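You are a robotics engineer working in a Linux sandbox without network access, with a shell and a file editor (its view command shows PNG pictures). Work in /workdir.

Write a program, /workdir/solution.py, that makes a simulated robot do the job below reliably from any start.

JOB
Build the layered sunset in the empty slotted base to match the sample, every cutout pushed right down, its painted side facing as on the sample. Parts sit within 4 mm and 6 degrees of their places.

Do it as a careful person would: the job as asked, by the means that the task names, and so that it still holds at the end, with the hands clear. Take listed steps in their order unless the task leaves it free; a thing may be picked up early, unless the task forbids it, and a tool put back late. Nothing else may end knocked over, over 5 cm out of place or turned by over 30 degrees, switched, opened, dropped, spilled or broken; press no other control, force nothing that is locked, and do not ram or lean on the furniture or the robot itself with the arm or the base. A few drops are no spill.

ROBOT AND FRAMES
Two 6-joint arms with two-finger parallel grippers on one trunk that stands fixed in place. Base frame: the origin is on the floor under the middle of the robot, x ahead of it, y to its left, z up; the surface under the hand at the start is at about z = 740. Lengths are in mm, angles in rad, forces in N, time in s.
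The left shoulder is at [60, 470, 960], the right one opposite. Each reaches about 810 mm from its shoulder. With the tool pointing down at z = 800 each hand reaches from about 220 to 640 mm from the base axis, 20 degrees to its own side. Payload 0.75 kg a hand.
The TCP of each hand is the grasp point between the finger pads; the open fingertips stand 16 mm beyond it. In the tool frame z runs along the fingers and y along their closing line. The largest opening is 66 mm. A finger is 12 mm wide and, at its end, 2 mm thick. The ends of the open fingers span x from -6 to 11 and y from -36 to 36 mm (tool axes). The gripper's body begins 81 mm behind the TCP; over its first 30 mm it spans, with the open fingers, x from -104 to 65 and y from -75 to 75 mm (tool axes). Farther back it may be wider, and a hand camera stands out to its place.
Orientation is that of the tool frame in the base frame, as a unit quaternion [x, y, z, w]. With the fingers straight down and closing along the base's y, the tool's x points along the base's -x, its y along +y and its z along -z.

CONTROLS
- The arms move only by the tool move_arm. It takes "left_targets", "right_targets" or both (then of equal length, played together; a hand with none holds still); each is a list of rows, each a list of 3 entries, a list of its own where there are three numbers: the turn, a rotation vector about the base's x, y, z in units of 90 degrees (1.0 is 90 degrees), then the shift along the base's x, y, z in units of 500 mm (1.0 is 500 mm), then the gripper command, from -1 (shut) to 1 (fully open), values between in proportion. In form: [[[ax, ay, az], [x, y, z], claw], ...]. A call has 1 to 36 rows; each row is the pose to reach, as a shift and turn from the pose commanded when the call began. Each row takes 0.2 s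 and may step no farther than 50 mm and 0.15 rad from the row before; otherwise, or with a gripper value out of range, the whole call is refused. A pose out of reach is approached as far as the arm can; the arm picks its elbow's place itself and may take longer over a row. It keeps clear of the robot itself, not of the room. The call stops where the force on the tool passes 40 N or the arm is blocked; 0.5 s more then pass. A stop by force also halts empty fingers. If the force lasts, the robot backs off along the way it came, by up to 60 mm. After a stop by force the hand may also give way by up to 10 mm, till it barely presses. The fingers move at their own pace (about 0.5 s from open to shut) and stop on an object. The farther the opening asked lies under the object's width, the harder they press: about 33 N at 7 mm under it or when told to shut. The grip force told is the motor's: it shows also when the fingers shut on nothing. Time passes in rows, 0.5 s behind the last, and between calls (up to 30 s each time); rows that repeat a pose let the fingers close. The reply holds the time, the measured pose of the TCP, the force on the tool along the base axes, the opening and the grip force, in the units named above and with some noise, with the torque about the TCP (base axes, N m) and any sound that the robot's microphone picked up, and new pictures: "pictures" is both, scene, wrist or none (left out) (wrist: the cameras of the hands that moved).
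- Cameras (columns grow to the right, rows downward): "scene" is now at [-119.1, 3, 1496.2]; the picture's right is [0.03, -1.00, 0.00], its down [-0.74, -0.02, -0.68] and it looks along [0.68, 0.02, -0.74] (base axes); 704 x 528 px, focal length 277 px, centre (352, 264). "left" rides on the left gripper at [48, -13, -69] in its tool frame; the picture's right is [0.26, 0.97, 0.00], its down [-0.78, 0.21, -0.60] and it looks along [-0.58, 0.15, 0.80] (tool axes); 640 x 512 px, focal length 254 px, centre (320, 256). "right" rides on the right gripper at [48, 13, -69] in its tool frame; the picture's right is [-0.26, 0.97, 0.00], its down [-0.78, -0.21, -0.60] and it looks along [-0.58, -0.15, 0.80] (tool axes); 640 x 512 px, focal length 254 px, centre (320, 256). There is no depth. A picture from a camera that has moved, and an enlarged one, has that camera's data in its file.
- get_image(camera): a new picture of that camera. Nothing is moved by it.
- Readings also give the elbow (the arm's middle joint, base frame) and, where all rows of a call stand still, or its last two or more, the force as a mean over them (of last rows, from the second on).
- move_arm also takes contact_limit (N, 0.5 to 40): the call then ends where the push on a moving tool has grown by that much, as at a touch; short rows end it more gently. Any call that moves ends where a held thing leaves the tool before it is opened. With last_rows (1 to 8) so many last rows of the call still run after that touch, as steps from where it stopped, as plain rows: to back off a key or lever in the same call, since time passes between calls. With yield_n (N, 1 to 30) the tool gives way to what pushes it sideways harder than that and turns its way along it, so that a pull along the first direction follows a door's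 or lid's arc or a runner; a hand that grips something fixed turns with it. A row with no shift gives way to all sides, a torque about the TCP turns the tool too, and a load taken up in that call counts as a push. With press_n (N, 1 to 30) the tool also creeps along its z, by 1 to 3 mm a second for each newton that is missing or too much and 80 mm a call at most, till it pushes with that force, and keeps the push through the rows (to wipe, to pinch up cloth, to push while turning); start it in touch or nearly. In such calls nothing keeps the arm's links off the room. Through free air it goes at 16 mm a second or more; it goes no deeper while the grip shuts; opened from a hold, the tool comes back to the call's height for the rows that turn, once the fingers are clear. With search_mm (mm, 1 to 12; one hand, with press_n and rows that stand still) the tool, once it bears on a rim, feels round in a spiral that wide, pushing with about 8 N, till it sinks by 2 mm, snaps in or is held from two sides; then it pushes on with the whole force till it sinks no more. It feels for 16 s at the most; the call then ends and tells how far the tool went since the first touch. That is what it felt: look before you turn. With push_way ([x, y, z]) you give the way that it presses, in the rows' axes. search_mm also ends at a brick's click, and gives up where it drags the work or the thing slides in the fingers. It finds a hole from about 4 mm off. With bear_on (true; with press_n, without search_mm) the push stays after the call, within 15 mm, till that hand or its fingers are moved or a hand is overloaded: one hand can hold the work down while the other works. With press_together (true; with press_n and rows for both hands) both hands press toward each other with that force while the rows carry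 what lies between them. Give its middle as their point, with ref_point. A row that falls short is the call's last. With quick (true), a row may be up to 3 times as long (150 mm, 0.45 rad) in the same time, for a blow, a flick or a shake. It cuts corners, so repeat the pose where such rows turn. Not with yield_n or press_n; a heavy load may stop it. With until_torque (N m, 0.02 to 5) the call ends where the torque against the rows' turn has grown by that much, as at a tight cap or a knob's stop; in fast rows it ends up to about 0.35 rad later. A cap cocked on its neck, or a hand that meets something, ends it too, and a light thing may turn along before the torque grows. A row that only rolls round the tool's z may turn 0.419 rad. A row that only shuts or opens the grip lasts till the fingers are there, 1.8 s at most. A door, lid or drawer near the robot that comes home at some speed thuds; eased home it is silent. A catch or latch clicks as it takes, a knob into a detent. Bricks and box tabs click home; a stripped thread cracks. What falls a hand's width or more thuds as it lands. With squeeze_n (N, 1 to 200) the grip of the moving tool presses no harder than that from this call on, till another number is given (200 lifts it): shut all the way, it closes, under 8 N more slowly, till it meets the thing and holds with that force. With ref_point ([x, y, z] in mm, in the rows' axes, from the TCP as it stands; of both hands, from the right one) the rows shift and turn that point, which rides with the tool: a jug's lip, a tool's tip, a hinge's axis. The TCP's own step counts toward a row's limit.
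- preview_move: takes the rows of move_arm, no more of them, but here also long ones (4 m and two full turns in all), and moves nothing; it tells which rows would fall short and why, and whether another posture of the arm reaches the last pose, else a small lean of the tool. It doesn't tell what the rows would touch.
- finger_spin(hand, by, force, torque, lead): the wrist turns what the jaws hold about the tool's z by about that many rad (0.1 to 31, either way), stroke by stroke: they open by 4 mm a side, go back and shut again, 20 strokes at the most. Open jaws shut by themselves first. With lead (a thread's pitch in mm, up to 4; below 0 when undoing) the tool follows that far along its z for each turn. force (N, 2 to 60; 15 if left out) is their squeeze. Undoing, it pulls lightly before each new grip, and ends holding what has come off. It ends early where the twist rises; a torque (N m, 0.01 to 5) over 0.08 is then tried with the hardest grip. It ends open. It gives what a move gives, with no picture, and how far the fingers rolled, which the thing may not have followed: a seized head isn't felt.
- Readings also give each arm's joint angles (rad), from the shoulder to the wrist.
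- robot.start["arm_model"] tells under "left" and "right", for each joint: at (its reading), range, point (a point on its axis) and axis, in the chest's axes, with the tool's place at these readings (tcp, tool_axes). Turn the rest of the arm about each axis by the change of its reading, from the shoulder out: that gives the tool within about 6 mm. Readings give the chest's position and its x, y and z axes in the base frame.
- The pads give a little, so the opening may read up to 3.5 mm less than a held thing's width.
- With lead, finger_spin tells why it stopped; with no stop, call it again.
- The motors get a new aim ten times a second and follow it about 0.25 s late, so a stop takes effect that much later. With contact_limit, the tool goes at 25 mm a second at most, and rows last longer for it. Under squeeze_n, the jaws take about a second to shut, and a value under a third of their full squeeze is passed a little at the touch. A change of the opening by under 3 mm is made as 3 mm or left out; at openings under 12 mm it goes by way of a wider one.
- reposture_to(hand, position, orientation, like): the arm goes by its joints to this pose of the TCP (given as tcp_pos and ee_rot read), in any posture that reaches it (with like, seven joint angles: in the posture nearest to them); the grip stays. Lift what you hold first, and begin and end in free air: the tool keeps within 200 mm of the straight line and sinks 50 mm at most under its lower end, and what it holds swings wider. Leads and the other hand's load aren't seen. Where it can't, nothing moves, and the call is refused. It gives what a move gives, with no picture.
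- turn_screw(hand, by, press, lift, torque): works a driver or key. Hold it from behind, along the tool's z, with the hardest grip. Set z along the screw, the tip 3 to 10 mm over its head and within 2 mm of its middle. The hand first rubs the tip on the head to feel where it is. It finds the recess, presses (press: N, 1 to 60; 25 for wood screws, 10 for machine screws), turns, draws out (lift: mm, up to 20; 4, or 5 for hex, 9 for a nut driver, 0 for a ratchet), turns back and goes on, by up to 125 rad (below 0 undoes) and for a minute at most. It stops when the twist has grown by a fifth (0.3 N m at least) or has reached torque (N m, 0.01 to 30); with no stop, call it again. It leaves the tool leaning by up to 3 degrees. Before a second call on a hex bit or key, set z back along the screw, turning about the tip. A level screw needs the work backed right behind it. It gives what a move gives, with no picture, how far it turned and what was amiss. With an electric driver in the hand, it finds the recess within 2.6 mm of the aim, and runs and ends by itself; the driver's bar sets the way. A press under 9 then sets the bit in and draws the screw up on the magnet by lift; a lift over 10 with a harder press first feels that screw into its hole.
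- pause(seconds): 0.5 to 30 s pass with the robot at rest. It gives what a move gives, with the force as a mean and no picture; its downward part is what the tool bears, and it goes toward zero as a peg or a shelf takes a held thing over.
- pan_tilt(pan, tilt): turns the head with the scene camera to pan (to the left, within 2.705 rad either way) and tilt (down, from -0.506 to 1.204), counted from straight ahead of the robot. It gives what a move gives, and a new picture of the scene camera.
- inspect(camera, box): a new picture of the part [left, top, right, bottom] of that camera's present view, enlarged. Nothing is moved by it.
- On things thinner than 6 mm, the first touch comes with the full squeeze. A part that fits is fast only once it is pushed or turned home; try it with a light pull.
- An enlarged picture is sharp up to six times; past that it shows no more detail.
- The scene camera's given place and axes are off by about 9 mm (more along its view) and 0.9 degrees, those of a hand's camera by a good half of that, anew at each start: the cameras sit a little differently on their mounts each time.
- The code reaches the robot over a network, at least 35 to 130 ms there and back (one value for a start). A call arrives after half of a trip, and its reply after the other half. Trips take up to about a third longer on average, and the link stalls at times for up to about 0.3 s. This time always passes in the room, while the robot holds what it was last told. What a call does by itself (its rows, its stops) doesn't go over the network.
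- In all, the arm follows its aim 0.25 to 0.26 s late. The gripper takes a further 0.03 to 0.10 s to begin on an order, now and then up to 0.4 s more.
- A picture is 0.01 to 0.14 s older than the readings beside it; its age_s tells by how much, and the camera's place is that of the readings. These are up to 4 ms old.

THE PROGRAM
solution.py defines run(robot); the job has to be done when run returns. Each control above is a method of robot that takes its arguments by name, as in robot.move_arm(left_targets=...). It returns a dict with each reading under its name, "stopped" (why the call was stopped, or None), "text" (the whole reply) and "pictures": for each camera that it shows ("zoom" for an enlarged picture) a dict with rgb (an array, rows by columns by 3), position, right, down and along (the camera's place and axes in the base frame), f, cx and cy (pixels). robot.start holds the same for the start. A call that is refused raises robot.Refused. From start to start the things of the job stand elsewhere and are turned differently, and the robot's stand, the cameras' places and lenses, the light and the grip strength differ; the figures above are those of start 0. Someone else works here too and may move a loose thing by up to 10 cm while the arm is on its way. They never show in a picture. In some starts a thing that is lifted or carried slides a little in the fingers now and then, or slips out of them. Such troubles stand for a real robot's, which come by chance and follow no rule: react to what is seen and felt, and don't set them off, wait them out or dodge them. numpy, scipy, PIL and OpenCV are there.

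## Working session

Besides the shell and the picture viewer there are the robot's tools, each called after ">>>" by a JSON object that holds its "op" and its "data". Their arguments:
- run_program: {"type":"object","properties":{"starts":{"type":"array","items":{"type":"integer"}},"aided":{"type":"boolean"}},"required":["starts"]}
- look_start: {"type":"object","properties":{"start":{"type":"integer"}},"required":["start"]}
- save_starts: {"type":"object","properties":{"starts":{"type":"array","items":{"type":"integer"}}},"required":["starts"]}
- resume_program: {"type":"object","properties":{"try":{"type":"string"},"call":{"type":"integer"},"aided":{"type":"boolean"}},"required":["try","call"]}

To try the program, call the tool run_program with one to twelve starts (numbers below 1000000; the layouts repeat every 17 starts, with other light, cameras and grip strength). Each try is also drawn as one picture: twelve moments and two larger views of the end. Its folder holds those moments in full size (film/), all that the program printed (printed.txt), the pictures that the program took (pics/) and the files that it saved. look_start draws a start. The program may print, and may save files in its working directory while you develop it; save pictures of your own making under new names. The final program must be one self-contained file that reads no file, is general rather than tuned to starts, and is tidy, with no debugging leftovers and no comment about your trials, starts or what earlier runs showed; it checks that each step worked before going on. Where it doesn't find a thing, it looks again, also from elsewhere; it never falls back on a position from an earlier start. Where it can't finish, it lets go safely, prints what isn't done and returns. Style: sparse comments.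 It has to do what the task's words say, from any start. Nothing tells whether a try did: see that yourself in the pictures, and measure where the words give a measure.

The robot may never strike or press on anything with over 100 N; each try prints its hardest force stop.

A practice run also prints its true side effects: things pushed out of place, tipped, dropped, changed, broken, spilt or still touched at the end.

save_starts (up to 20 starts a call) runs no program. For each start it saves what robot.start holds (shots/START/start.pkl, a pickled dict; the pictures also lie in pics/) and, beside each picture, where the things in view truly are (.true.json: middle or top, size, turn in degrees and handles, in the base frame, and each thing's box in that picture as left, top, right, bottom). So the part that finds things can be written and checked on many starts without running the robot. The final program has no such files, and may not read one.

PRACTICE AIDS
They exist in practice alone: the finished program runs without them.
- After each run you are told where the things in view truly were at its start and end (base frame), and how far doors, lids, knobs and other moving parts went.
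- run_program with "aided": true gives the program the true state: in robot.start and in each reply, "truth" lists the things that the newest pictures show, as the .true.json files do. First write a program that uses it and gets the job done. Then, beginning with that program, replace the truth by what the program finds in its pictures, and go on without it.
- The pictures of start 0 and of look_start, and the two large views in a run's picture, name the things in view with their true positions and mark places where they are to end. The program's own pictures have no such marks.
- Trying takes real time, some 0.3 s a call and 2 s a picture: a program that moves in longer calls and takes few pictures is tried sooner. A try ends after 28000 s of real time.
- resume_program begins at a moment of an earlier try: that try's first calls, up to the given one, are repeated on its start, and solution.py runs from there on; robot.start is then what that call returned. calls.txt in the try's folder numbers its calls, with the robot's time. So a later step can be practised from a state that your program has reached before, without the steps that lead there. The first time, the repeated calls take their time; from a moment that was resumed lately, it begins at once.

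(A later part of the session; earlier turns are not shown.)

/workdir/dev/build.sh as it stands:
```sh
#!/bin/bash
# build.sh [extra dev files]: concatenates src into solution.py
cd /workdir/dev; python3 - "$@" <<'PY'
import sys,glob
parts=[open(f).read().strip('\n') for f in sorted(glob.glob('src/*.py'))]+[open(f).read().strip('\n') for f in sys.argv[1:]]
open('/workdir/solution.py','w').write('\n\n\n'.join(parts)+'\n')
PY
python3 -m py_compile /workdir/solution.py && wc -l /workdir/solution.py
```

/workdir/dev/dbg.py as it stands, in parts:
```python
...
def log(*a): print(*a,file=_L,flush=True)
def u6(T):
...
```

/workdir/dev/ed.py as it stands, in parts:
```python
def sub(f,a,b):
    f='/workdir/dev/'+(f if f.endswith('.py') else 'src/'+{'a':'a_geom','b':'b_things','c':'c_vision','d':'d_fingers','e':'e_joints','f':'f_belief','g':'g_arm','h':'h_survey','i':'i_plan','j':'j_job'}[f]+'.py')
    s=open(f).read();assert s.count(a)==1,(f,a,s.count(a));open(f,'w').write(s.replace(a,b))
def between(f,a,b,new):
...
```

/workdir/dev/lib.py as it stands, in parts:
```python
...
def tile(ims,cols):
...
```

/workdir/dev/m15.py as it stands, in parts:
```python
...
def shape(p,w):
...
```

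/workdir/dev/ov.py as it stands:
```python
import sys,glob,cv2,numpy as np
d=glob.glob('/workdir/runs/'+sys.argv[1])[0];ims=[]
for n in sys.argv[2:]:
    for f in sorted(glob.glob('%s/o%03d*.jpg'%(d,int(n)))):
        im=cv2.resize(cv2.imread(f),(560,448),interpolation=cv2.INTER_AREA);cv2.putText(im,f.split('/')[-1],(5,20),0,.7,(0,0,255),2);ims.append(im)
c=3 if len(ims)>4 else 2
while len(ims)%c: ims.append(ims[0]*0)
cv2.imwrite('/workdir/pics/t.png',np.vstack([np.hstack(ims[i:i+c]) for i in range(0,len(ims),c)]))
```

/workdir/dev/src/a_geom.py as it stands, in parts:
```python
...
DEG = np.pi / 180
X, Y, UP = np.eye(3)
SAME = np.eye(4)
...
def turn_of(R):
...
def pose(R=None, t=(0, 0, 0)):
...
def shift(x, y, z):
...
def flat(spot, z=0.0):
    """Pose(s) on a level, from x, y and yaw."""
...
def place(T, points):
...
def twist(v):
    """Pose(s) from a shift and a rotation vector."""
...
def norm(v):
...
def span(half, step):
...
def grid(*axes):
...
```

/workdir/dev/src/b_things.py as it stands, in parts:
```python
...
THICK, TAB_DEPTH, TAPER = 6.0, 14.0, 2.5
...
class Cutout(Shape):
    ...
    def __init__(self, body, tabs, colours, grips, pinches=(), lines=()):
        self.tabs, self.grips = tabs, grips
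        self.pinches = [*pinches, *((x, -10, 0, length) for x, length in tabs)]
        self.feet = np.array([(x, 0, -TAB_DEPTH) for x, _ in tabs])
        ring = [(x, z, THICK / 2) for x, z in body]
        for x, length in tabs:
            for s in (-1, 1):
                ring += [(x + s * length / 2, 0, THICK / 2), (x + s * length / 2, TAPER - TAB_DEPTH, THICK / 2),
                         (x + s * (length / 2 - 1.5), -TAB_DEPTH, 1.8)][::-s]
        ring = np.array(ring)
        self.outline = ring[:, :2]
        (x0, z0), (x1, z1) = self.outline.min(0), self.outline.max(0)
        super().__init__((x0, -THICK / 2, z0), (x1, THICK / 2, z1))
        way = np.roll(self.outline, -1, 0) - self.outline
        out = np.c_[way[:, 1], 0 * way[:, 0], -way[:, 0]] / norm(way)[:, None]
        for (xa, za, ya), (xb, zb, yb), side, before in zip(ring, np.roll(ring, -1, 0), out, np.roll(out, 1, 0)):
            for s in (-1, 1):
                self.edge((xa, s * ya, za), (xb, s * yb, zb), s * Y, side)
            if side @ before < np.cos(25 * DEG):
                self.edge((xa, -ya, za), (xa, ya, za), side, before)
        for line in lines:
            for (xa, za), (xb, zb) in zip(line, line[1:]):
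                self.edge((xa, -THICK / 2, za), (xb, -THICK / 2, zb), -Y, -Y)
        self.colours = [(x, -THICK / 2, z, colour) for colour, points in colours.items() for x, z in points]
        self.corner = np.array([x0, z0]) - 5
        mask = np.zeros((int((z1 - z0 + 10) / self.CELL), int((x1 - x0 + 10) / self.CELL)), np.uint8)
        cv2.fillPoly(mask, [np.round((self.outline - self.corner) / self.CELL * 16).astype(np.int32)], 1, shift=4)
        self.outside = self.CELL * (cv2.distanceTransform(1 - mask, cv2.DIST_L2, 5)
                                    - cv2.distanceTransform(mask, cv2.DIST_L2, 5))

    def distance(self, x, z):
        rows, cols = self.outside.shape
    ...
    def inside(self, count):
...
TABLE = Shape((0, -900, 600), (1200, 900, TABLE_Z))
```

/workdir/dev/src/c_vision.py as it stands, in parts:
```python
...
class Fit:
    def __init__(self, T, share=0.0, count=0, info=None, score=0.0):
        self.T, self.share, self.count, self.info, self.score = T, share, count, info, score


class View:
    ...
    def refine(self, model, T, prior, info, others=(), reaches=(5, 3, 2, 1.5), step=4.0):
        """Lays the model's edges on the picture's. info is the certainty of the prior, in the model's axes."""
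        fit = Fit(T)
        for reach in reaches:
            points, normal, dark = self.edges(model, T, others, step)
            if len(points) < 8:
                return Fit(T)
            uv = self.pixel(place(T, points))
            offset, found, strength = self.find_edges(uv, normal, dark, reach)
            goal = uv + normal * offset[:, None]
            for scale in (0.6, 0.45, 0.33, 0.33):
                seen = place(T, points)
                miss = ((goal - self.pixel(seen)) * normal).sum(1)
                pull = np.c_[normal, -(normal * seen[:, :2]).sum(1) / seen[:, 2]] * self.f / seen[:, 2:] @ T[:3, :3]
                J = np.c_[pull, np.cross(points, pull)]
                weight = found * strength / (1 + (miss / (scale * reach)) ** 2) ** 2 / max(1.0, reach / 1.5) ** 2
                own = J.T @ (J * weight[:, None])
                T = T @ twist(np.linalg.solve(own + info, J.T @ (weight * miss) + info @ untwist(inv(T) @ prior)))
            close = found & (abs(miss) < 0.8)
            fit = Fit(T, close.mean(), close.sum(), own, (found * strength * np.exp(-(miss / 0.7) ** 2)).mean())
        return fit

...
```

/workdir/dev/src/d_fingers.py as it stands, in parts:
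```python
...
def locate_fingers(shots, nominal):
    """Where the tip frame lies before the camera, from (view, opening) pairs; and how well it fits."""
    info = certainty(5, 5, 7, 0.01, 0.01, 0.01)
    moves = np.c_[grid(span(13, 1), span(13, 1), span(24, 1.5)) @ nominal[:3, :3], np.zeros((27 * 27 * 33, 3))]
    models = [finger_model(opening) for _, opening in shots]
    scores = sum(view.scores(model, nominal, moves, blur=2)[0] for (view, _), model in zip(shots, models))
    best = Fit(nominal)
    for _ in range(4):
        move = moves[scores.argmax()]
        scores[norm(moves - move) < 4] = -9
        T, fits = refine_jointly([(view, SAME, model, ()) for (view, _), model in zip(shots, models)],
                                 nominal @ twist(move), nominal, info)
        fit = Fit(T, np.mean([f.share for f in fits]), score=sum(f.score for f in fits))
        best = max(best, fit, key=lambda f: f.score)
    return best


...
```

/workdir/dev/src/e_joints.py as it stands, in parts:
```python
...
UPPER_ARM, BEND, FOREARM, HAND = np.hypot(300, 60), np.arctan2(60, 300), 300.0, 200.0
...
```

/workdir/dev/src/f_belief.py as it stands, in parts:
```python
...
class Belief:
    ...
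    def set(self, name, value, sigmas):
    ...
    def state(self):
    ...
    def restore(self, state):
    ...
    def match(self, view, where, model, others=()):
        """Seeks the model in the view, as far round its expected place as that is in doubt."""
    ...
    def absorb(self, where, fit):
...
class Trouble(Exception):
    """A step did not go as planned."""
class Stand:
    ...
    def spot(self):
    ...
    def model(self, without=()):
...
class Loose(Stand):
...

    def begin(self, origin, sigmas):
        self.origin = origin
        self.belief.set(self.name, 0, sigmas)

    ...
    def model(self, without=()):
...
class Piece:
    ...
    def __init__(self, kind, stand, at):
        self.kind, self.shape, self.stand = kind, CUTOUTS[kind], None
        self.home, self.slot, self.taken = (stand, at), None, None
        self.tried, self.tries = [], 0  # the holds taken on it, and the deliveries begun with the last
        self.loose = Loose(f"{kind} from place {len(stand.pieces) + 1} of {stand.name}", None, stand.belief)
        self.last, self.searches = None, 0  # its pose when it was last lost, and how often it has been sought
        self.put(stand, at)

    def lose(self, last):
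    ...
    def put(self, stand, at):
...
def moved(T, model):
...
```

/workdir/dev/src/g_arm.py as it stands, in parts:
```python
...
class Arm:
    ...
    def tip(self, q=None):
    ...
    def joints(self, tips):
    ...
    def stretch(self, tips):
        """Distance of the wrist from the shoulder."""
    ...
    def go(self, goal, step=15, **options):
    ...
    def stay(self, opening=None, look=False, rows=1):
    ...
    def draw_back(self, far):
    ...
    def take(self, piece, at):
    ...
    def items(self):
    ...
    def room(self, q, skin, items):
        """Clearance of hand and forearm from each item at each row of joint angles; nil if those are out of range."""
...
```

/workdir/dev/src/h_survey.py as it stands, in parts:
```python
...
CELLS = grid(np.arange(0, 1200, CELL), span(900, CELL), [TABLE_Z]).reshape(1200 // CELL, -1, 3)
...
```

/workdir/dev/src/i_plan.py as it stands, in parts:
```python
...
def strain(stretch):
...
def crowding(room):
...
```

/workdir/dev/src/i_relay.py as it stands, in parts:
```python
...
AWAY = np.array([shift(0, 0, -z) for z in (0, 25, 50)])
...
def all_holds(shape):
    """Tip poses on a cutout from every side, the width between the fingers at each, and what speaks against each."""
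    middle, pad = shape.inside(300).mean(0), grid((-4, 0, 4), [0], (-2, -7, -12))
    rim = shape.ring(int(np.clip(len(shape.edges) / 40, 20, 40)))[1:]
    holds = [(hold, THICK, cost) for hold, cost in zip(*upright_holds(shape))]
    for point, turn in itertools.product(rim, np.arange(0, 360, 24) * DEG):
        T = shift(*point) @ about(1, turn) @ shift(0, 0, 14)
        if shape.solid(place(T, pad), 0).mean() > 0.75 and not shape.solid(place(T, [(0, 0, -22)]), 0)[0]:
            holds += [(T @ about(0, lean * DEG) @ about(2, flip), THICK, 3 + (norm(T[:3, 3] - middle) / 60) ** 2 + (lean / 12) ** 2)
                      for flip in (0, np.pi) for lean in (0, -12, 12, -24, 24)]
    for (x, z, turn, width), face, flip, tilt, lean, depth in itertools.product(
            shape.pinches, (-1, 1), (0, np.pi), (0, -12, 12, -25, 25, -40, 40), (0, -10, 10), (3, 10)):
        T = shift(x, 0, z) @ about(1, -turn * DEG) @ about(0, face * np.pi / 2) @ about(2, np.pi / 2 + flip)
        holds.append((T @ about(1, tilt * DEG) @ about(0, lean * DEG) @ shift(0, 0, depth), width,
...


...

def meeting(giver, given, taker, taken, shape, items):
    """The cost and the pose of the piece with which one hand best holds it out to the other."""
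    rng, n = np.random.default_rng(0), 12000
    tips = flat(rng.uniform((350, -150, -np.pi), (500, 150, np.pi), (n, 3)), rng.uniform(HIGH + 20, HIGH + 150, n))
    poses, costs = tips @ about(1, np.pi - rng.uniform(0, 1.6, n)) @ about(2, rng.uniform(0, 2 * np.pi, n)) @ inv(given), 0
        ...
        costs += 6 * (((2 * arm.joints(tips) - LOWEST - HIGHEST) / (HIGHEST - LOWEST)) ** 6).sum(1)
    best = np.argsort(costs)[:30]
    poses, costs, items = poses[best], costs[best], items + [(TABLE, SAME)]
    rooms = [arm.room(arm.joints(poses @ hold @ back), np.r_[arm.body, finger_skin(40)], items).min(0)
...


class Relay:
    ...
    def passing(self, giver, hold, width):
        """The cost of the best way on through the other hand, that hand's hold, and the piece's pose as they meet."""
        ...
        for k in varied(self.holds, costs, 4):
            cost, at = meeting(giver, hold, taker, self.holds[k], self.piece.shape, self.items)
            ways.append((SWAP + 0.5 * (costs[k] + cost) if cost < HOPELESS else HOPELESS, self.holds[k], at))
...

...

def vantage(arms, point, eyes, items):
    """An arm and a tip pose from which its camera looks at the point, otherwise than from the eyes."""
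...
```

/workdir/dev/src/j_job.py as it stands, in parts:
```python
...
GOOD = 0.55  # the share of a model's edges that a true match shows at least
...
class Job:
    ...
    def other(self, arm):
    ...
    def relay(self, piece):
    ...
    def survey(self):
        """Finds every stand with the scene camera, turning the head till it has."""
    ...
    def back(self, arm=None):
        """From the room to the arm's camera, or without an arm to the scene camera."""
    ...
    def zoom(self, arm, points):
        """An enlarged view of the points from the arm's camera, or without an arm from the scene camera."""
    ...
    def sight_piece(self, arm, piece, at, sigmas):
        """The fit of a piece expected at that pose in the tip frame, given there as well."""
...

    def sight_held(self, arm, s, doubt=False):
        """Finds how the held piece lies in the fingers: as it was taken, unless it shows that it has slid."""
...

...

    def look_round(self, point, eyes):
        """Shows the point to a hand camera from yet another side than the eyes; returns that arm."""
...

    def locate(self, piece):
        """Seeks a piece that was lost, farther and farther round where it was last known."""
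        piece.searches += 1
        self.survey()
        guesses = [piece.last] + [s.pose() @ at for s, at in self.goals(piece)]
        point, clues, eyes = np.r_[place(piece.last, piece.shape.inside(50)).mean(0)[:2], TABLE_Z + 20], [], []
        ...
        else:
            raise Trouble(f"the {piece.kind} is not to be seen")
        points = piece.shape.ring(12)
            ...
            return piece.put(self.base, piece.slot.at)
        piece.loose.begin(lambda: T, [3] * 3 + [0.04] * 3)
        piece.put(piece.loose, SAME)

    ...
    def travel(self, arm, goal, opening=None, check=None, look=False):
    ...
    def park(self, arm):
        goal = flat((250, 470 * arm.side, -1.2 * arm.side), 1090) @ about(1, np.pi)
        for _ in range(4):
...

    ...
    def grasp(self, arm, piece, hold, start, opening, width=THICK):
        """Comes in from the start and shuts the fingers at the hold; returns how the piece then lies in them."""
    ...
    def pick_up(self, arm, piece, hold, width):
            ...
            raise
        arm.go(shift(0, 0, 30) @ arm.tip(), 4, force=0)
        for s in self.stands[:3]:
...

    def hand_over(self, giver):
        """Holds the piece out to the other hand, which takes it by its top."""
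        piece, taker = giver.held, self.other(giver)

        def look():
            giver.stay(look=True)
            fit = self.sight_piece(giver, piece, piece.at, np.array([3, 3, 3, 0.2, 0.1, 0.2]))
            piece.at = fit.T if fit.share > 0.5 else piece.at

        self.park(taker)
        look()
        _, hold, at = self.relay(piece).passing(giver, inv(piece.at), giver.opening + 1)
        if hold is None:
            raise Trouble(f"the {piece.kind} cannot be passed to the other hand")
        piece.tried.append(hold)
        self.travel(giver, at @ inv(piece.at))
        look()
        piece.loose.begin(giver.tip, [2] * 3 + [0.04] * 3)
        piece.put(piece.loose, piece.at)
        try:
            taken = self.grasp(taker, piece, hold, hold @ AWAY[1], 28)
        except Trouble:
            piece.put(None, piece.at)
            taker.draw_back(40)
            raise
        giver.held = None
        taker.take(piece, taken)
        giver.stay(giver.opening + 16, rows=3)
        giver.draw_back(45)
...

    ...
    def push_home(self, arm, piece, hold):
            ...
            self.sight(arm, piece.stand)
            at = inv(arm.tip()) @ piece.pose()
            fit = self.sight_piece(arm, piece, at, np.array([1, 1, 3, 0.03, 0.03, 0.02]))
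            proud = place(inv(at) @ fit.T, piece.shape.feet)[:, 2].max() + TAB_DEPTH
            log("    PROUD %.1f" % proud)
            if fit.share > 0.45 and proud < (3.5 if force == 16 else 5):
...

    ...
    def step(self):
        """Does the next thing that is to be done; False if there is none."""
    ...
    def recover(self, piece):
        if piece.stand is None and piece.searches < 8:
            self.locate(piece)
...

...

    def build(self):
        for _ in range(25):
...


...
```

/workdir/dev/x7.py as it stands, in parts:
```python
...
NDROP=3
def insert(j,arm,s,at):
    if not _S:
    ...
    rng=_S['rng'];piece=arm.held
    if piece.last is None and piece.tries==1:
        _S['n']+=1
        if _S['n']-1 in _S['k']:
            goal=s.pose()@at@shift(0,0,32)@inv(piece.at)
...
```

View /workdir/pics/t.png

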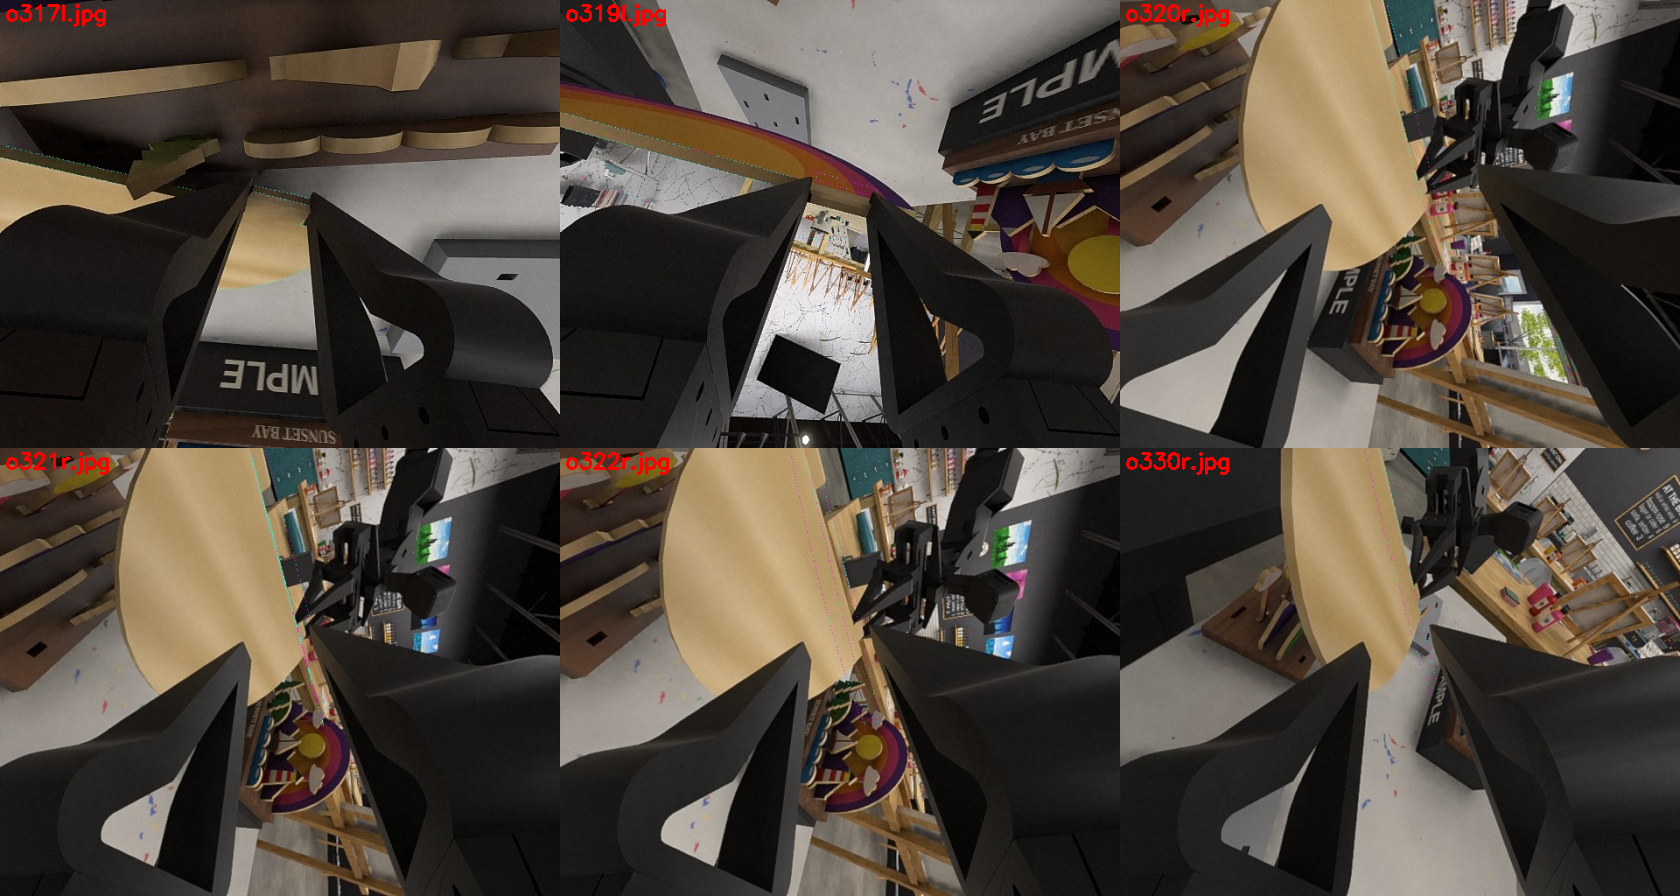

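```bash
cd /workdir/dev; cat > /tmp/e4.py <<'EOF'
import sys; sys.path.insert(0,'/workdir/dev')
from ed import *
R='src/i_relay.py'
sub('c','''    def __init__(self, T, share=0.0, count=0, info=None, score=0.0):
        self.T, self.share, self.count, self.info, self.score = T, share, count, info, score
''','''    """Of so many edge points shown, count lie on the picture's edges; info is how certain they make the pose T."""

    def __init__(self, T, shown=0, count=0, info=None, score=0.0):
        self.T, self.shown, self.count, self.info, self.score = T, shown, count, info, score
        self.share = count / max(shown, 1)
        self.evidence = count - 0.4 * shown
''')
sub('c',"fit = Fit(T, close.mean(), close.sum(), own,","fit = Fit(T, len(close), close.sum(), own,")
sub('d',"fit = Fit(T, np.mean([f.share for f in fits]), score=sum(f.score for f in fits))","fit = Fit(T, sum(f.shown for f in fits), sum(f.count for f in fits), score=sum(f.score for f in fits))")
sub('b','''        self.outside = self.CELL * (cv2.distanceTransform(1 - mask, cv2.DIST_L2, 5)
                                    - cv2.distanceTransform(mask, cv2.DIST_L2, 5))
''','''        self.outside = self.CELL * (cv2.distanceTransform(1 - mask, cv2.DIST_L2, 5)
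                                    - cv2.distanceTransform(mask, cv2.DIST_L2, 5))
        self.middle, self.weight = self.inside(400).mean(0), mask.sum() * self.CELL ** 2 * 3.5e-5  # in N
''')
sub(R,'''    middle, pad = shape.inside(300).mean(0), grid''','''    middle, pad = shape.middle, grid''')
sub(R,'''    best = np.argsort(costs)[:30]
''','''    if abs(given[1, 1]) < 0.8:  # between its edges it swings round, unless it is kept as level as it has borne to be
        lever = np.cross(shape.middle - given[:3, 3], given[:3, 1]) * shape.weight
        costs += ((abs(poses[:, 2, :3] @ lever) - borne).clip(0) / 10) ** 2
    best = np.argsort(costs)[:30]
''')
sub(R,'def meeting(giver, given, taker, taken, shape, items):','def meeting(giver, given, taker, taken, piece, items):')
sub(R,'''    rng, n = np.random.default_rng(0), 12000
''','''    rng, n, shape = np.random.default_rng(0), 12000, piece.shape
''')
sub(R,"- borne).clip(0)","- abs(piece.pose()[2, :3] @ lever)).clip(0)")
sub(R,"self.holds[k], self.piece.shape, self.items)","self.holds[k], self.piece, self.items)")
sub(R,'''def vantage(''','''def way_out(arm, items):
    """The shift by which what the arm has just taken up comes free best."""
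    ways = np.c_[grid(span(2, 0.5), span(2, 0.5)), np.ones(81)]
    ways, tips = 35 * ways / norm(ways)[:, None], np.tile(arm.tip(), (6, len(ways), 1, 1))
    tips[..., :3, 3] += np.linspace(0.15, 1, 6)[:, None, None] * ways
    rooms = [arm.room(arm.joints(T), arm.skin(arm.opening), items).clip(None, 5).sum(0) for T in tips]
    return shift(*ways[(sum(rooms) + 0.3 * ways[:, 2]).argmax()])


def vantage(''')
sub('f',"self.last, self.searches = None, 0  # its pose when it was last lost, and how often it has been sought","self.last, self.patience = None, 10  # its pose when it was last lost, and how much more it is sought")
sub('j','''        piece.searches += 1
        self.survey()
''','''        piece.patience -= 1
        for arm in self.arms:
            self.park(arm)
''')
sub('j','''            raise Trouble(f"the {piece.kind} is not to be seen")''','''            piece.patience -= 4
            raise Trouble(f"the {piece.kind} is not to be seen")''')
sub('j','piece.searches < 8','piece.patience > 0')
sub('j','flat((250, 470 * arm.side,','flat((380 if arm.held else 250, 470 * arm.side,')
sub('j',"arm.go(shift(0, 0, 30) @ arm.tip(), 4, force=0)","arm.go(way_out(arm, self.items() + [(TABLE, SAME)]) @ arm.tip(), 4, force=0)")
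sub('j','''    def look_round(self''','''    def sight_hanging(self, arm):
        """Makes the held piece a loose one, found as it hangs in the fingers: it may have swung round between them."""
        piece, s = arm.held, arm.held.loose
        piece.put(s, piece.at)
        reach = norm(piece.shape.high - piece.shape.low)
        views = {None: self.zoom(None, arm.tip()[:3, 3] + grid(*[(-reach, reach)] * 3) * 0.7)}
        arm.stay(look=True)
        views[arm] = arm.view

        def attempt(swing):
            before, evidence = self.belief.state(), -15 * abs(swing)
            s.begin(arm.tip, [0, 0, 0, 0, swing, 0], [3, 1.5, 3, 0.05, 0.12, 0.08])
            for eye in filter(views.get, views):
                def where():
                    return self.back(eye) @ s.pose()

                fit = self.belief.match(views[eye], where, s.model(), moved(inv(s.pose()), self.items([s]) + arm.items()))
                evidence += fit.evidence
                log("    HANG %.0f" % (swing / DEG), eye and eye.name, "%.2f/%d" % (fit.share, fit.shown))
                if fit.share > GOOD:
                    self.belief.absorb(where, fit)
            after = self.belief.state()
            self.belief.restore(before)
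            return evidence, after

        swings = [0] if abs(piece.at[1, 1]) > 0.8 else span(105, 15) * DEG
        self.belief.restore(max(map(attempt, swings), key=lambda a: a[0])[1])
        log("    HUNG", u6(twist(s.spot())))

    def look_round(self''')
sub('f','''    def begin(self, origin, sigmas):
        self.origin = origin
        self.belief.set(self.name, 0, sigmas)''','''    def begin(self, origin, offset, sigmas):
        self.origin = origin
        self.belief.set(self.name, offset, sigmas)''')
sub('j','piece.loose.begin(lambda: T, [3]','piece.loose.begin(lambda: T, 0, [3]')
sub('j','''        piece.put(s, piece.at)
        reach = norm(piece.shape.high - piece.shape.low)
''','''        reach = norm(piece.shape.high - piece.shape.low)
''')
sub('j','''        views[arm] = arm.view
''','''        views[arm] = arm.view
        piece.put(s, piece.at)
''')
between('j','    def hand_over(self, giver):','    def insert(','''    def hand_over(self, giver):
        """Holds the piece out to the other hand, which takes it where that best serves its delivery."""
        piece, taker, meant = giver.held, self.other(giver), None
        for _ in range(6):
            self.park(taker)
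            self.sight_hanging(giver)
            at = inv(giver.tip()) @ piece.pose()
            if meant and abs(turn_of(at[:3, :3] @ piece.at[:3, :3].T)).max() < 0.25:
                try:
                    piece.tried.append(meant[0])
                    taker.take(piece, self.grasp(taker, piece, meant[0], meant[0] @ AWAY[1], 28))
                    break
                except Trouble:
                    taker.draw_back(40)
            _, *meant = self.relay(piece).passing(giver, inv(at), giver.opening + 1)
            piece.put(None, at)
            if meant[0] is not None:
                self.travel(giver, meant[1] @ inv(at))
            else:
                meant = None
        else:
            raise Trouble(f"the {piece.kind} cannot be passed to the other hand")
        giver.held = None
        giver.stay(giver.opening + 16, rows=3)
        giver.draw_back(45)
        self.park(giver)

''')
between('j','    def build(self):',None,'''    def check(self):
        """Looks at the base from a few sides; a piece that should show there and does not counts as lost."""
        unsure, missed, eyes = list(self.base.pieces), set(), []
        while unsure and len(eyes) < 4:
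            arm = self.look_round(self.base.pose()[:3, 3], eyes)
            for piece in list(unsure):
                fit, proud = self.sight_seated(arm, piece)
                log("    CHECK", piece.kind, "%.2f/%d %.1f" % (fit.share, fit.shown, proud))
                if fit.shown > 25 and fit.share > GOOD and proud < 3.5:
                    unsure.remove(piece)
                elif fit.shown > 25:
                    missed.add(piece)
        if lost := [p for p in unsure if p in missed]:
            for piece in lost:
                piece.lose(piece.pose())
            raise Trouble("not in place: " + ", ".join(p.kind for p in lost))

    def set_down(self, arm):
        """Lets go of the held piece in its block, or else just above a free part of the table."""
        with contextlib.suppress(Trouble):
            self.insert(arm, *arm.held.home)
        if arm.held:
            spots, skin = CELLS[cv2.erode(self.table, np.ones((35, 35))) > 0][::25], arm.skin(66)
            tips = np.tile(arm.tip(), (len(spots), 1, 1))
            tips[:, :3, 3] = spots + (5 - (skin @ arm.tip()[2, :3]).min()) * UP
            costs = crowding(arm.room(arm.joints(tips), skin, self.items()).min(0)) + strain(arm.stretch(tips))
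            self.travel(arm, tips[costs.argmin()])
            arm.held = None
            arm.stay(arm.opening + 20, rows=3)

    def build(self):
        troubles = (Trouble, self.robot.Refused, np.linalg.LinAlgError)
        for _ in range(25):
            try:
                self.survey()
                while self.step():
                    pass
                self.check()
                break
            except troubles as trouble:
                print("Looking again:", trouble)
        for arm in self.arms:
            with contextlib.suppress(*troubles):
                if arm.held:
                    self.set_down(arm)
            with contextlib.suppress(*troubles):
                self.park(arm)
        missing = [p.kind for p in self.pieces if p.stand is not self.base]
        print("Not done; missing from the base: " + ", ".join(missing) if missing else "The sunset is built.")


def run(robot):
    Job(robot).build()
''')
sub('j','''            at = inv(arm.tip()) @ piece.pose()
            fit = self.sight_piece(arm, piece, at, np.array([1, 1, 3, 0.03, 0.03, 0.02]))
            proud = place(inv(at) @ fit.T, piece.shape.feet)[:, 2].max() + TAB_DEPTH
''','''            fit, proud = self.sight_seated(arm, piece)
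''')
sub('j','''    def sight_held(self''','''    def sight_seated(self, arm, piece):
        """The fit of a piece in its slot, and how far it stands proud."""
        at = inv(arm.tip()) @ piece.pose()
        fit = self.sight_piece(arm, piece, at, np.array([1, 1, 3, 0.03, 0.03, 0.02]))
        return fit, place(inv(at) @ fit.T, piece.shape.feet)[:, 2].max() + TAB_DEPTH

    def sight_held(self''')
sub('x7.py',"    if piece.last is None and piece.tries==1:\n        _S['n']+=1\n        if _S['n']-1 in _S['k']:","    if piece.last is None and piece.tries==1:\n        _S['n']+=1\n        if _S['n']-1 in _S['k'] or piece.kind in ALWAYS:")
sub('x7.py',"NDROP=3","NDROP=2;ALWAYS=('sky',)")
EOF
python3 /tmp/e4.py; ./build.sh dbg.py x7.py
cat > rs.sh <<'EOF'
#!/bin/bash
# rescue summary
for d in /workdir/runs/$1*; do echo "== $d"; grep -E "^(DROP|TROUBLE|LOCATED|PICK|HAND|  SEEK|    HUNG|    GRASP XX)" $d/log.txt | sed 's/ from place . of block .//; s/array//' | cut -c1-${2:-150}; tail -n 2 $d/printed.txt; done
EOF
chmod +x rs.sh
```

```text
2256 /workdir/solution.py
```

>>> {"op": "run_program", "data": {"starts": [3,5,7], "aided": true}}

```text
start 3: the program ran to its end; ended at 816 s after 302 calls; force stops 0; side effects: none; picture: runs/037_start3/film.png
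truly, at the start (base frame, mm): slotted base middle [376.0, -63.0, 752.0], turned -167.0 degrees; sky panel middle [432.0, 195.0, 828.0], turned -113.0 degrees; lighthouse cutout middle [418.0, 304.0, 793.0], turned -113.0 degrees; cloud cutout middle [385.0, 226.0, 804.0], turned -113.0 degrees; tall pine cutout middle [348.0, 138.0, 791.0], turned -113.0 degrees; hill cutout middle [352.0, 289.0, 773.0], turned -113.0 degrees; short pine cutout middle [300.0, 164.0, 779.0], turned -113.0 degrees; mountain cutout middle [456.0, -336.0, 788.0], turned -94.0 degrees; sun cutout middle [407.0, -242.0, 804.0], turned -94.0 degrees; sailboat cutout middle [401.0, -332.0, 788.0], turned -94.0 degrees; cloud cutout middle [395.0, -422.0, 804.0], turned -94.0 degrees; wave cutout middle [346.0, -328.0, 763.0], turned -94.0 degrees; drying block middle [381.0, 217.0, 750.0], turned -113.0 degrees; drying block middle [401.0, -332.0, 750.0], turned -94.0 degrees; glued sunset sample middle [706.0, -57.0, 862.0], turned -84.0 degrees
truly, at the end (base frame, mm): slotted base middle [337.0, -21.0, 752.0], turned 176.0 degrees; sky panel middle [333.0, -77.0, 832.0], turned 176.0 degrees; lighthouse cutout middle [246.0, 13.0, 797.0], turned 176.0 degrees; cloud cutout middle [267.0, -44.0, 808.0], turned 176.0 degrees; tall pine cutout middle [438.0, 29.0, 795.0], turned 176.0 degrees; hill cutout middle [405.0, 3.0, 777.0], turned 176.0 degrees; short pine cutout middle [386.0, 32.0, 783.0], turned 176.0 degrees; mountain cutout middle [337.0, -21.0, 792.0], turned 176.0 degrees; sun cutout middle [335.0, -49.0, 808.0], turned 176.0 degrees; sailboat cutout middle [313.0, 9.0, 792.0], turned 176.0 degrees; cloud cutout middle [402.0, -53.0, 808.0], turned 177.0 degrees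; wave cutout middle [288.0, 39.0, 767.0], turned 176.0 degrees; drying block middle [398.0, -333.0, 750.0], turned -94.0 degrees
Looking again: the wave has slipped from the fingers
Looking again: the tall pine has slipped from the fingers
Looking again: the sky has slipped from the fingers
The sunset is built.
calls 302 cpu 148 placed 11 fell ['sky', 'tall pine', 'wave']

start 5: the program ran to its end; ended at 1123 s after 397 calls; force stops 0; side effects: none; picture: runs/037_start5/film.png
truly, at the start (base frame, mm): slotted base middle [516.0, 55.0, 752.0], turned -174.0 degrees; sky panel middle [490.0, 334.0, 828.0], turned -108.0 degrees; lighthouse cutout middle [467.0, 441.0, 793.0], turned -108.0 degrees; cloud cutout middle [441.0, 361.0, 804.0], turned -108.0 degrees; tall pine cutout middle [411.0, 270.0, 791.0], turned -108.0 degrees; hill cutout middle [402.0, 420.0, 773.0], turned -108.0 degrees; short pine cutout middle [361.0, 292.0, 779.0], turned -108.0 degrees; mountain cutout middle [437.0, -255.0, 788.0], turned -56.0 degrees; sun cutout middle [341.0, -211.0, 804.0], turned -56.0 degrees; sailboat cutout middle [391.0, -286.0, 788.0], turned -56.0 degrees; cloud cutout middle [442.0, -360.0, 804.0], turned -56.0 degrees; wave cutout middle [346.0, -317.0, 763.0], turned -56.0 degrees; drying block middle [438.0, 351.0, 750.0], turned -108.0 degrees; drying block middle [391.0, -286.0, 750.0], turned -56.0 degrees
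truly, at the end (base frame, mm): slotted base middle [353.0, 20.0, 752.0], turned -168.0 degrees; sky panel middle [365.0, -34.0, 832.0], turned -168.0 degrees; lighthouse cutout middle [257.0, 29.0, 797.0], turned -168.0 degrees; cloud cutout middle [425.0, 7.0, 808.0], turned -168.0 degrees; tall pine cutout middle [437.0, 95.0, 795.0], turned -168.0 degrees; hill cutout middle [411.0, 61.0, 777.0], turned -168.0 degrees; short pine cutout middle [386.0, 84.0, 783.0], turned -168.0 degrees; mountain cutout middle [353.0, 20.0, 792.0], turned -168.0 degrees; sun cutout middle [359.0, -7.0, 808.0], turned -168.0 degrees; sailboat cutout middle [322.0, 42.0, 792.0], turned -168.0 degrees; cloud cutout middle [292.0, -21.0, 808.0], turned -168.0 degrees; wave cutout middle [290.0, 64.0, 767.0], turned -168.0 degrees; drying block middle [436.0, 352.0, 750.0], turned -108.0 degrees; drying block middle [390.0, -287.0, 750.0], turned -56.0 degrees
Looking again: the sailboat has slipped from the fingers
Looking again: the fingers shut on 13.2 mm, not on the sailboat
Looking again: the fingers do not get round the sailboat
Looking again: the sky has slipped from the fingers
Looking again: the fingers shut on 10.0 mm, not on the sky
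Looking again: the tall pine has slipped from the fingers
The sunset is built.
calls 397 cpu 235 placed 11 fell ['sky', 'tall pine', 'sailboat']

start 7: the program ran to its end; ended at 751 s after 291 calls; force stops 0; side effects: none; picture: runs/037_start7/film.png
truly, at the start (base frame, mm): slotted base middle [398.0, 38.0, 752.0], turned -126.0 degrees; sky panel middle [380.0, 405.0, 828.0], turned -78.0 degrees; lighthouse cutout middle [306.0, 486.0, 793.0], turned -78.0 degrees; cloud cutout middle [324.0, 403.0, 804.0], turned -78.0 degrees; tall pine cutout middle [345.0, 310.0, 791.0], turned -78.0 degrees; hill cutout middle [261.0, 436.0, 773.0], turned -78.0 degrees; short pine cutout middle [290.0, 304.0, 779.0], turned -78.0 degrees; mountain cutout middle [399.0, -259.0, 788.0], turned -64.0 degrees; sun cutout middle [310.0, -202.0, 804.0], turned -64.0 degrees; sailboat cutout middle [350.0, -283.0, 788.0], turned -64.0 degrees; cloud cutout middle [389.0, -364.0, 804.0], turned -64.0 degrees; wave cutout middle [300.0, -307.0, 763.0], turned -64.0 degrees; drying block middle [327.0, 394.0, 750.0], turned -78.0 degrees; drying block middle [350.0, -283.0, 750.0], turned -64.0 degrees; glued sunset sample middle [687.0, 39.0, 862.0], turned -83.0 degrees
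truly, at the end (base frame, mm): slotted base middle [324.0, 42.0, 752.0], turned -114.0 degrees; sky panel middle [375.0, 19.0, 832.0], turned -114.0 degrees; lighthouse cutout middle [261.0, -31.0, 797.0], turned -114.0 degrees; cloud cutout middle [377.0, 93.0, 808.0], turned -114.0 degrees; tall pine cutout middle [312.0, 154.0, 795.0], turned -114.0 degrees; hill cutout middle [325.0, 113.0, 777.0], turned -114.0 degrees; short pine cutout middle [291.0, 106.0, 783.0], turned -114.0 degrees; mountain cutout middle [324.0, 42.0, 792.0], turned -114.0 degrees; sun cutout middle [349.0, 30.0, 808.0], turned -114.0 degrees; sailboat cutout middle [287.0, 29.0, 792.0], turned -114.0 degrees; cloud cutout middle [322.0, -32.0, 808.0], turned -114.0 degrees; wave cutout middle [252.0, 17.0, 767.0], turned -114.0 degrees; drying block middle [326.0, 393.0, 750.0], turned -78.0 degrees; drying block middle [349.0, -283.0, 750.0], turned -64.0 degrees
Looking again: the short pine has slipped from the fingers
Looking again: the lighthouse has slipped from the fingers
Looking again: the sky has slipped from the fingers
The sunset is built.
calls 291 cpu 158 placed 11 fell ['sky', 'lighthouse', 'short pine']
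```

```bash
cd /workdir/dev; ./rs.sh 037 170; grep -h CHECK /workdir/runs/037*/log.txt | tr '\n' ' ' | sed 's/    CHECK//g'
```

```text
== /workdir/runs/037_start3
DROP wave 37 41
TROUBLE #44 the wave has slipped from the fingers
  SEEK paint -2.5 ['0.96/104', '0.97/89', '0.90/91'] [288.7  36.7 767.5]
LOCATED #52 wave ('base', ([289.3,  36.4, 764. ]), 'normal 90')
DROP tall pine 24 32
TROUBLE #135 the tall pine has slipped from the fingers
  SEEK paint 1.4 ['0.87/139', '0.91/93', '0.85/77'] [445.   86.1 756.9]
LOCATED #143 tall pine ('tall pine', ([431.3,  59.8, 766. ]), 'normal 72')
PICK tall pine right w 6.0 hold [ 1.3  0.  20.8] z [0.73, -0.21, 0.65] at [439.9  77.3 758.7] down 24 D 581 cpu 83
HAND_OVER from right 5.0
    HUNG [ 0.5 -0.2  0.  -0.1 -0.3  0.4]
    HUNG [ 0.3  0.4 -0.7 -0.1 -0.1 -0.1]
HANDED [5.0, 21.1]
DROP sky 22 35
TROUBLE #236 the sky has slipped from the fingers
TROUBLE #244 the base is not where it was
  SEEK paint 12.3 ['0.95/534', '0.90/193', '0.98/488'] [307.4 -20.4 843.4]
LOCATED #244 sky ('sky', ([308.4,  -0.6, 778.4]), 'normal 73')
PICK sky right w 6.0 hold [  0.   0. 125.] z [-0.05, 0.0, -1.0] at [306.5 -37.  897.9] down 17 D 461 cpu 127
The sunset is built.
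calls 302 cpu 148 placed 11 fell ['sky', 'tall pine', 'wave']
== /workdir/runs/037_start5
DROP sailboat 26 46
TROUBLE #149 the sailboat has slipped from the fingers
  SEEK paint 2.3 ['0.84/114', '0.82/83', '0.86/98'] [460.3 -63.7 755.9]
LOCATED #156 sailboat ('sailboat', ([487.9, -65.8, 751.5]), 'normal 33')
PICK sailboat right w 50.0 hold [-0.5  2.9 26.4] z [-0.17, 0.96, -0.2] at [461.6 -62.7 753. ] down 21 D 507 cpu 73
TROUBLE #161 the fingers shut on 13.2 mm, not on the sailboat
  SEEK paint 1.7 ['0.94/151', '0.92/113', '0.85/39'] [468.6 -62.2 743.3]
LOCATED #169 sailboat ('sailboat', ([496.6, -60.7, 744. ]), 'normal 1')
PICK sailboat right w 18.0 hold [ -0.5  -2.9 -10.6] z [-0.17, -0.96, -0.2] at [507.2 -59.6 741.3] down 17 D 545 cpu 88
TROUBLE #182 the fingers do not get round the sailboat
  SEEK paint 2.0 ['0.95/155', '1.00/121', '0.93/53'] [468.6 -62.6 743.2]
LOCATED #190 sailboat ('sailboat', ([496.6, -61.1, 743.8]), 'normal 1')
PICK sailboat right w 18.0 hold [ -0.5  -3.  -10. ] z [-0.17, -0.98, 0.0] at [506.6 -60.1 741. ] down 10 D 579 cpu 103
HAND_OVER from right 16.9
    HUNG [-1.9  1.1 -2.1  4.  -1.5  1.5]
    HUNG [-1.5  0.2 -0.6  0.5  0.1  0. ]
HANDED [5.2, 32.9]
DROP sky 16 33
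TROUBLE #243 the sky has slipped from the fingers
  SEEK paint 19.0 ['0.98/610', '0.93/468', '0.97/355'] [460.5 125.  775.1]
LOCATED #250 sky ('sky', ([478.8, 184.5, 747.6]), 'normal 24')
PICK sky left w 6.0 hold [103.7   0.   41.6] z [-0.54, 0.41, -0.74] at [368.4 178.5 764.2] down 48 D 402 cpu 148
TROUBLE #255 the fingers shut on 10.0 mm, not on the sky
  SEEK paint 24.8 ['0.97/631', '0.94/514', '0.98/592'] [465.9 124.8 779.6]
LOCATED #263 sky ('sky', ([482.2, 187.3, 758.4]), 'normal 20')
PICK sky left w 6.0 hold [74.6  0.  99.5] z [-0.97, 0.21, -0.1] at [387.5 117.4 798.6] down 70 D 339 cpu 173
HAND_OVER from left 5.2
    HUNG [-0.8 -0.1 -0.1 -1.5  1.3  0.2]
    HUNG [-0.2 -0.5  3.8  0.7 -2.7 -0.5]
HANDED [21.1, 5.2]
DROP tall pine 22 30
TROUBLE #311 the tall pine has slipped from the fingers
  SEEK paint 3.4 ['0.90/173', '0.90/154', '0.86/86'] [425.2 146.5 755.9]
LOCATED #319 tall pine ('tall pine', ([430.6, 117.3, 764.7]), 'normal 17')
PICK tall pine left w 34.5 hold [ 0.  -9.8 31.1] z [0.0, -0.98, 0.21] at [425.9 143.9 746.5] down 5 D 473 cpu 204
HAND_OVER from left 31.3
    HUNG [-1.1  0.7  0.8 -0.2 -0.3  0. ]
    HUNG [ 1.   0.4 -1.9 -0.8 -0.3 -0.1]
HANDED [47.2, 5.0]
HAND_OVER from right 5.0
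    HUNG [0. 0. 0. 0. 0. 0.]
    HUNG [-0.1 -0.5  0.9  0.  -1.8  0.4]
HANDED [5.2, 20.8]
The sunset is built.
calls 397 cpu 235 placed 11 fell ['sky', 'tall pine', 'sailboat']
== /workdir/runs/037_start7
DROP short pine 15 27
TROUBLE #91 the short pine has slipped from the fingers
  SEEK paint -2.7 ['0.92/120', '1.00/131', '0.90/103'] [251.9 217.8 743.2]
LOCATED #98 short pine ('short pine', ([270.1, 212.3, 743.2]), 'normal 1')
PICK short pine left w 26.5 hold [ 0. -3. 20.] z [0.0, -1.0, 0.0] at [251.  218.1 740.2] down 1 D 317 cpu 59
HAND_OVER from left 25.0
    HUNG [ 1.7  0.4 -1.2  1.1 -1.1  0.7]
    HUNG [ 1.6 -0.3 -0.5 -1.1 -0.1 -0.5]
HANDED [41.0, 5.1]
DROP lighthouse 10 34
TROUBLE #136 the lighthouse has slipped from the fingers
  SEEK paint 0.7 ['0.95/107', '0.92/77', '0.77/66'] [309.4 487.4 793.7]
LOCATED #143 lighthouse ('lighthouse', ([309.4, 487.4, 760.2]), 'normal 90')
PICK lighthouse left w 6.0 hold [-2.1  0.  19.9] z [0.59, 0.0, -0.81] at [309.  489.5 780.1] down 36 D 263 cpu 95
DROP sky 24 31
TROUBLE #263 the sky has slipped from the fingers
  SEEK paint 8.7 ['0.99/515', '0.97/387', '0.97/200'] [378.6  19.2 832.2]
LOCATED #271 sky ('base', ([378.5,  19. , 764. ]), 'normal 90')
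The sunset is built.
calls 291 cpu 158 placed 11 fell ['sky', 'lighthouse', 'short pine']
 wave 0.90/50 -0.4  cloud 0.96/85 0.2  hill 0.95/43 0.4  short pine 0.81/43 0.1  mountain 0.97/103 0.2  tall pine 0.81/53 0.1  cloud 0.96/24 0.1  sailboat 0.92/78 0.7  sun 0.82/33 -0.0  sky 0.97/171 0.3  lighthouse 0.91/70 0.3  cloud 0.89/63 0.3  cloud 0.88/77 0.5  hill 0.98/49 0.1  short pine 0.79/47 0.4  mountain 0.95/150 0.3  cloud 0.90/63 -0.3  wave 0.97/88 1.0  sailboat 0.88/80 0.7  sun 0.90/77 0.3  sky 0.95/201 0.2  tall pine 0.86/59 -0.0  lighthouse 0.91/69 0.5  wave 1.00/74 1.1  cloud 0.93/84 0.9  hill 0.99/67 0.5  short pine 0.80/65 0.2  lighthouse 1.00/21 0.5  mountain 0.96/137 0.1  sun 0.97/75 0.6  cloud 0.95/84 0.5  sailboat 0.87/75 1.2  sky 0.94/247 0.1  tall pine 0.88/101 1.5  lighthouse 0.95/73 0.2 
```

```bash
cd /workdir/dev; awk '/^PICK sailboat/{f=1} /^TROUBLE|HAND_OVER/{if(f)print; f=0} f' /workdir/runs/037_start5/log.txt | sed 's/ from place . of block .//' | cut -c1-150;  python3 ov.py 037_start5 159 173 174 194
```

```text
PICK sailboat right w 50.0 hold [-0.5  2.9 26.4] z [-0.17, 0.96, -0.2] at [461.6 -62.7 753. ] down 21 D 507 cpu 73
  #157 r n14 miss [-1.1 -0.4  0.7] [ 0 -8 12  4 -9 -2] [ 1  1 -1 -1 -1 -1] 
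   #157 sight sailboat 0.91 n115 [ 0.5 -0.3 -0.1  0.3 -0.1  0.3]
  #158 r n10 miss [-0.9 -0.1 -0. ] [ 0 -3  7  8 -5 -9] [ 0  1  1  1 -1 -1] 
   #158 sight sailboat 0.95 n186 [-0.4  0.3  0.4  0.8  0.1 -0.3]
  #159 r n5 miss [-1.8 -1.  -1.2] [ 2  1  1 -7  7  9] [ 1  1 -1  1  1 -1] 
   #159 sight sailboat 0.95 n230 [ 0.1  0.4 -0.4  0.6  0.2 -0.1]
    GRASP [-2.   1.9  0.4] [-4.8, -5.0, 5.1]
   TEXT #161 clock: 422.2|left_tcp_pos: [249.4, 472.3, 1107.9]|left_ee_rot: [0.545, 0.837, 0.041, -0.009]|left_force: [-0.1, -0.3, -0.2]|left_mean for
TROUBLE #161 the fingers shut on 13.2 mm, not on the sailboat
PICK sailboat right w 18.0 hold [ -0.5  -2.9 -10.6] z [-0.17, -0.96, -0.2] at [507.2 -59.6 741.3] down 17 D 545 cpu 88
  #171 r n19 miss [-2.5  0.8 -2.1] [  4  -5  16  -2 -10   3] [ 1  1 -1 -1 -1 -1] 
   #171 sight sailboat 0.93 n90 [-0.4 -0.8 -0.2 -1.2 -0.2 -0.6]
  #172 r n11 miss [2.  0.2 0.8] [ -4   5 -13   8  10 -11] [-1  1  1 -1 -1  1] 
   #172 sight sailboat 0.91 n165 [ 0.2  0.5 -0.  -0.3  0.   0.6]
  #173 r n5 miss [-3.6 -1.9  3.3] [  2 -11   7   0  19  -2] [-1  1 -1  1  1 -1] 
   #173 sight sailboat 0.92 n194 [-0.1 -0.4 -0.  -0.1  0.   0.1]
  #174 r n3 miss [-1.3 -0.  -1.9] [ 1  4 -3  0  5 -2] [-1 -1  1  0  1  1] 
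   #174 sight sailboat 0.93 n173 [-0.   0.4  0.2 -0.   0.   0. ]
  #175 r n4 miss [-3.8 -2.3  3.7] [  1 -16  16   1  10   0] [ 0  1 -1  0 -1  1] 
   #175 sight sailboat 0.92 n194 [ 0.1 -0.2 -0.3 -0.  -0.  -0. ]
  #176 r n3 miss [-2.  -0.  -0.7] [ 2 -2  6  0  0  2] [-1 -1  1  0  1  0] 
   #176 sight sailboat 0.91 n165 [-0.1  0.1  0.3 -0.   0.   0. ]
  #177 r n5 miss [-2.1 -0.   3.8] [ 1 -9  2  5 13 -4] [-1  1 -1  0 -1 -1] 
   #177 sight sailboat 0.93 n193 [ 0.1 -0.1 -0.3  0.1 -0.  -0. ]
  #178 r n3 miss [ 0.1 -1.4 -1.7] [-2  4 -4 -1  6  3] [-1 -1  1 -1  1  1] 
   #178 sight sailboat 0.90 n167 [-0.1  0.1  0.2 -0.  -0.  -0. ]
  #179 r n4 miss [-2.6 -3.6  3.8] [ -1 -17  17  -3  10   0] [ 1  1 -1  0 -1 -1] 
   #179 sight sailboat 0.91 n190 [ 0.2 -0.1 -0.1 -0.   0.  -0. ]
  #180 r n3 miss [-0.2  0.4 -0.8] [ 0  4 -5  4  5 -7] [ 0 -1  1  1  1  0] 
   #180 sight sailboat 0.92 n168 [-0.1  0.1  0.  -0.  -0.  -0. ]
  #181 r n5 miss [-2.5 -1.5  3.6] [  0 -13  11   5   9  -1] [ 0  1 -1 -1 -1  1] 
   #181 sight sailboat 0.92 n194 [-0.1 -0.2 -0.   0.   0.  -0. ]
  #182 r n3 miss [-0.8 -0.7 -0.1] [-1  0  0  2  6 -1] [ 0 -1  1 -1  1  1] 
TROUBLE #182 the fingers do not get round the sailboat
PICK sailboat right w 18.0 hold [ -0.5  -3.  -10. ] z [-0.17, -0.98, 0.0] at [506.6 -60.1 741. ] down 10 D 579 cpu 103
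  #192 r n19 miss [ 1.2 -1.1  1.6] [-2 -3  1 -2 -2  2] [ 1  1 -1  1 -1 -1] 
   #192 sight sailboat 0.84 n89 [-0.6 -0.7 -0.2 -1.5 -0.1 -0.3]
  #193 r n15 miss [ 1.1 -2.1 -0.7] [ -5  -3  10   3  -7 -10] [ 1  1  1  1 -1 -1] 
   #193 sight sailboat 0.93 n168 [0.4 0.5 0.3 0.  0.  0.4]
  #194 r n5 miss [-2.1 -6.7  2.7] [ -4 -17  23  -7  13  11] [ 1  1 -1  1  1  1] 
   #194 sight sailboat 0.94 n185 [ 0.  -0.1 -0.5  0.   0.1  0. ]
    GRASP [-2.9  6.  -3.9] [-13.3, -12.6, 12.8]
  #196 r n9 miss [ 0.  -1.1 -0.3] [ 0  0  0 -6  3  5] [ 0 -1 -1 -1  1  1] 
HAND_OVER from right 16.9
```

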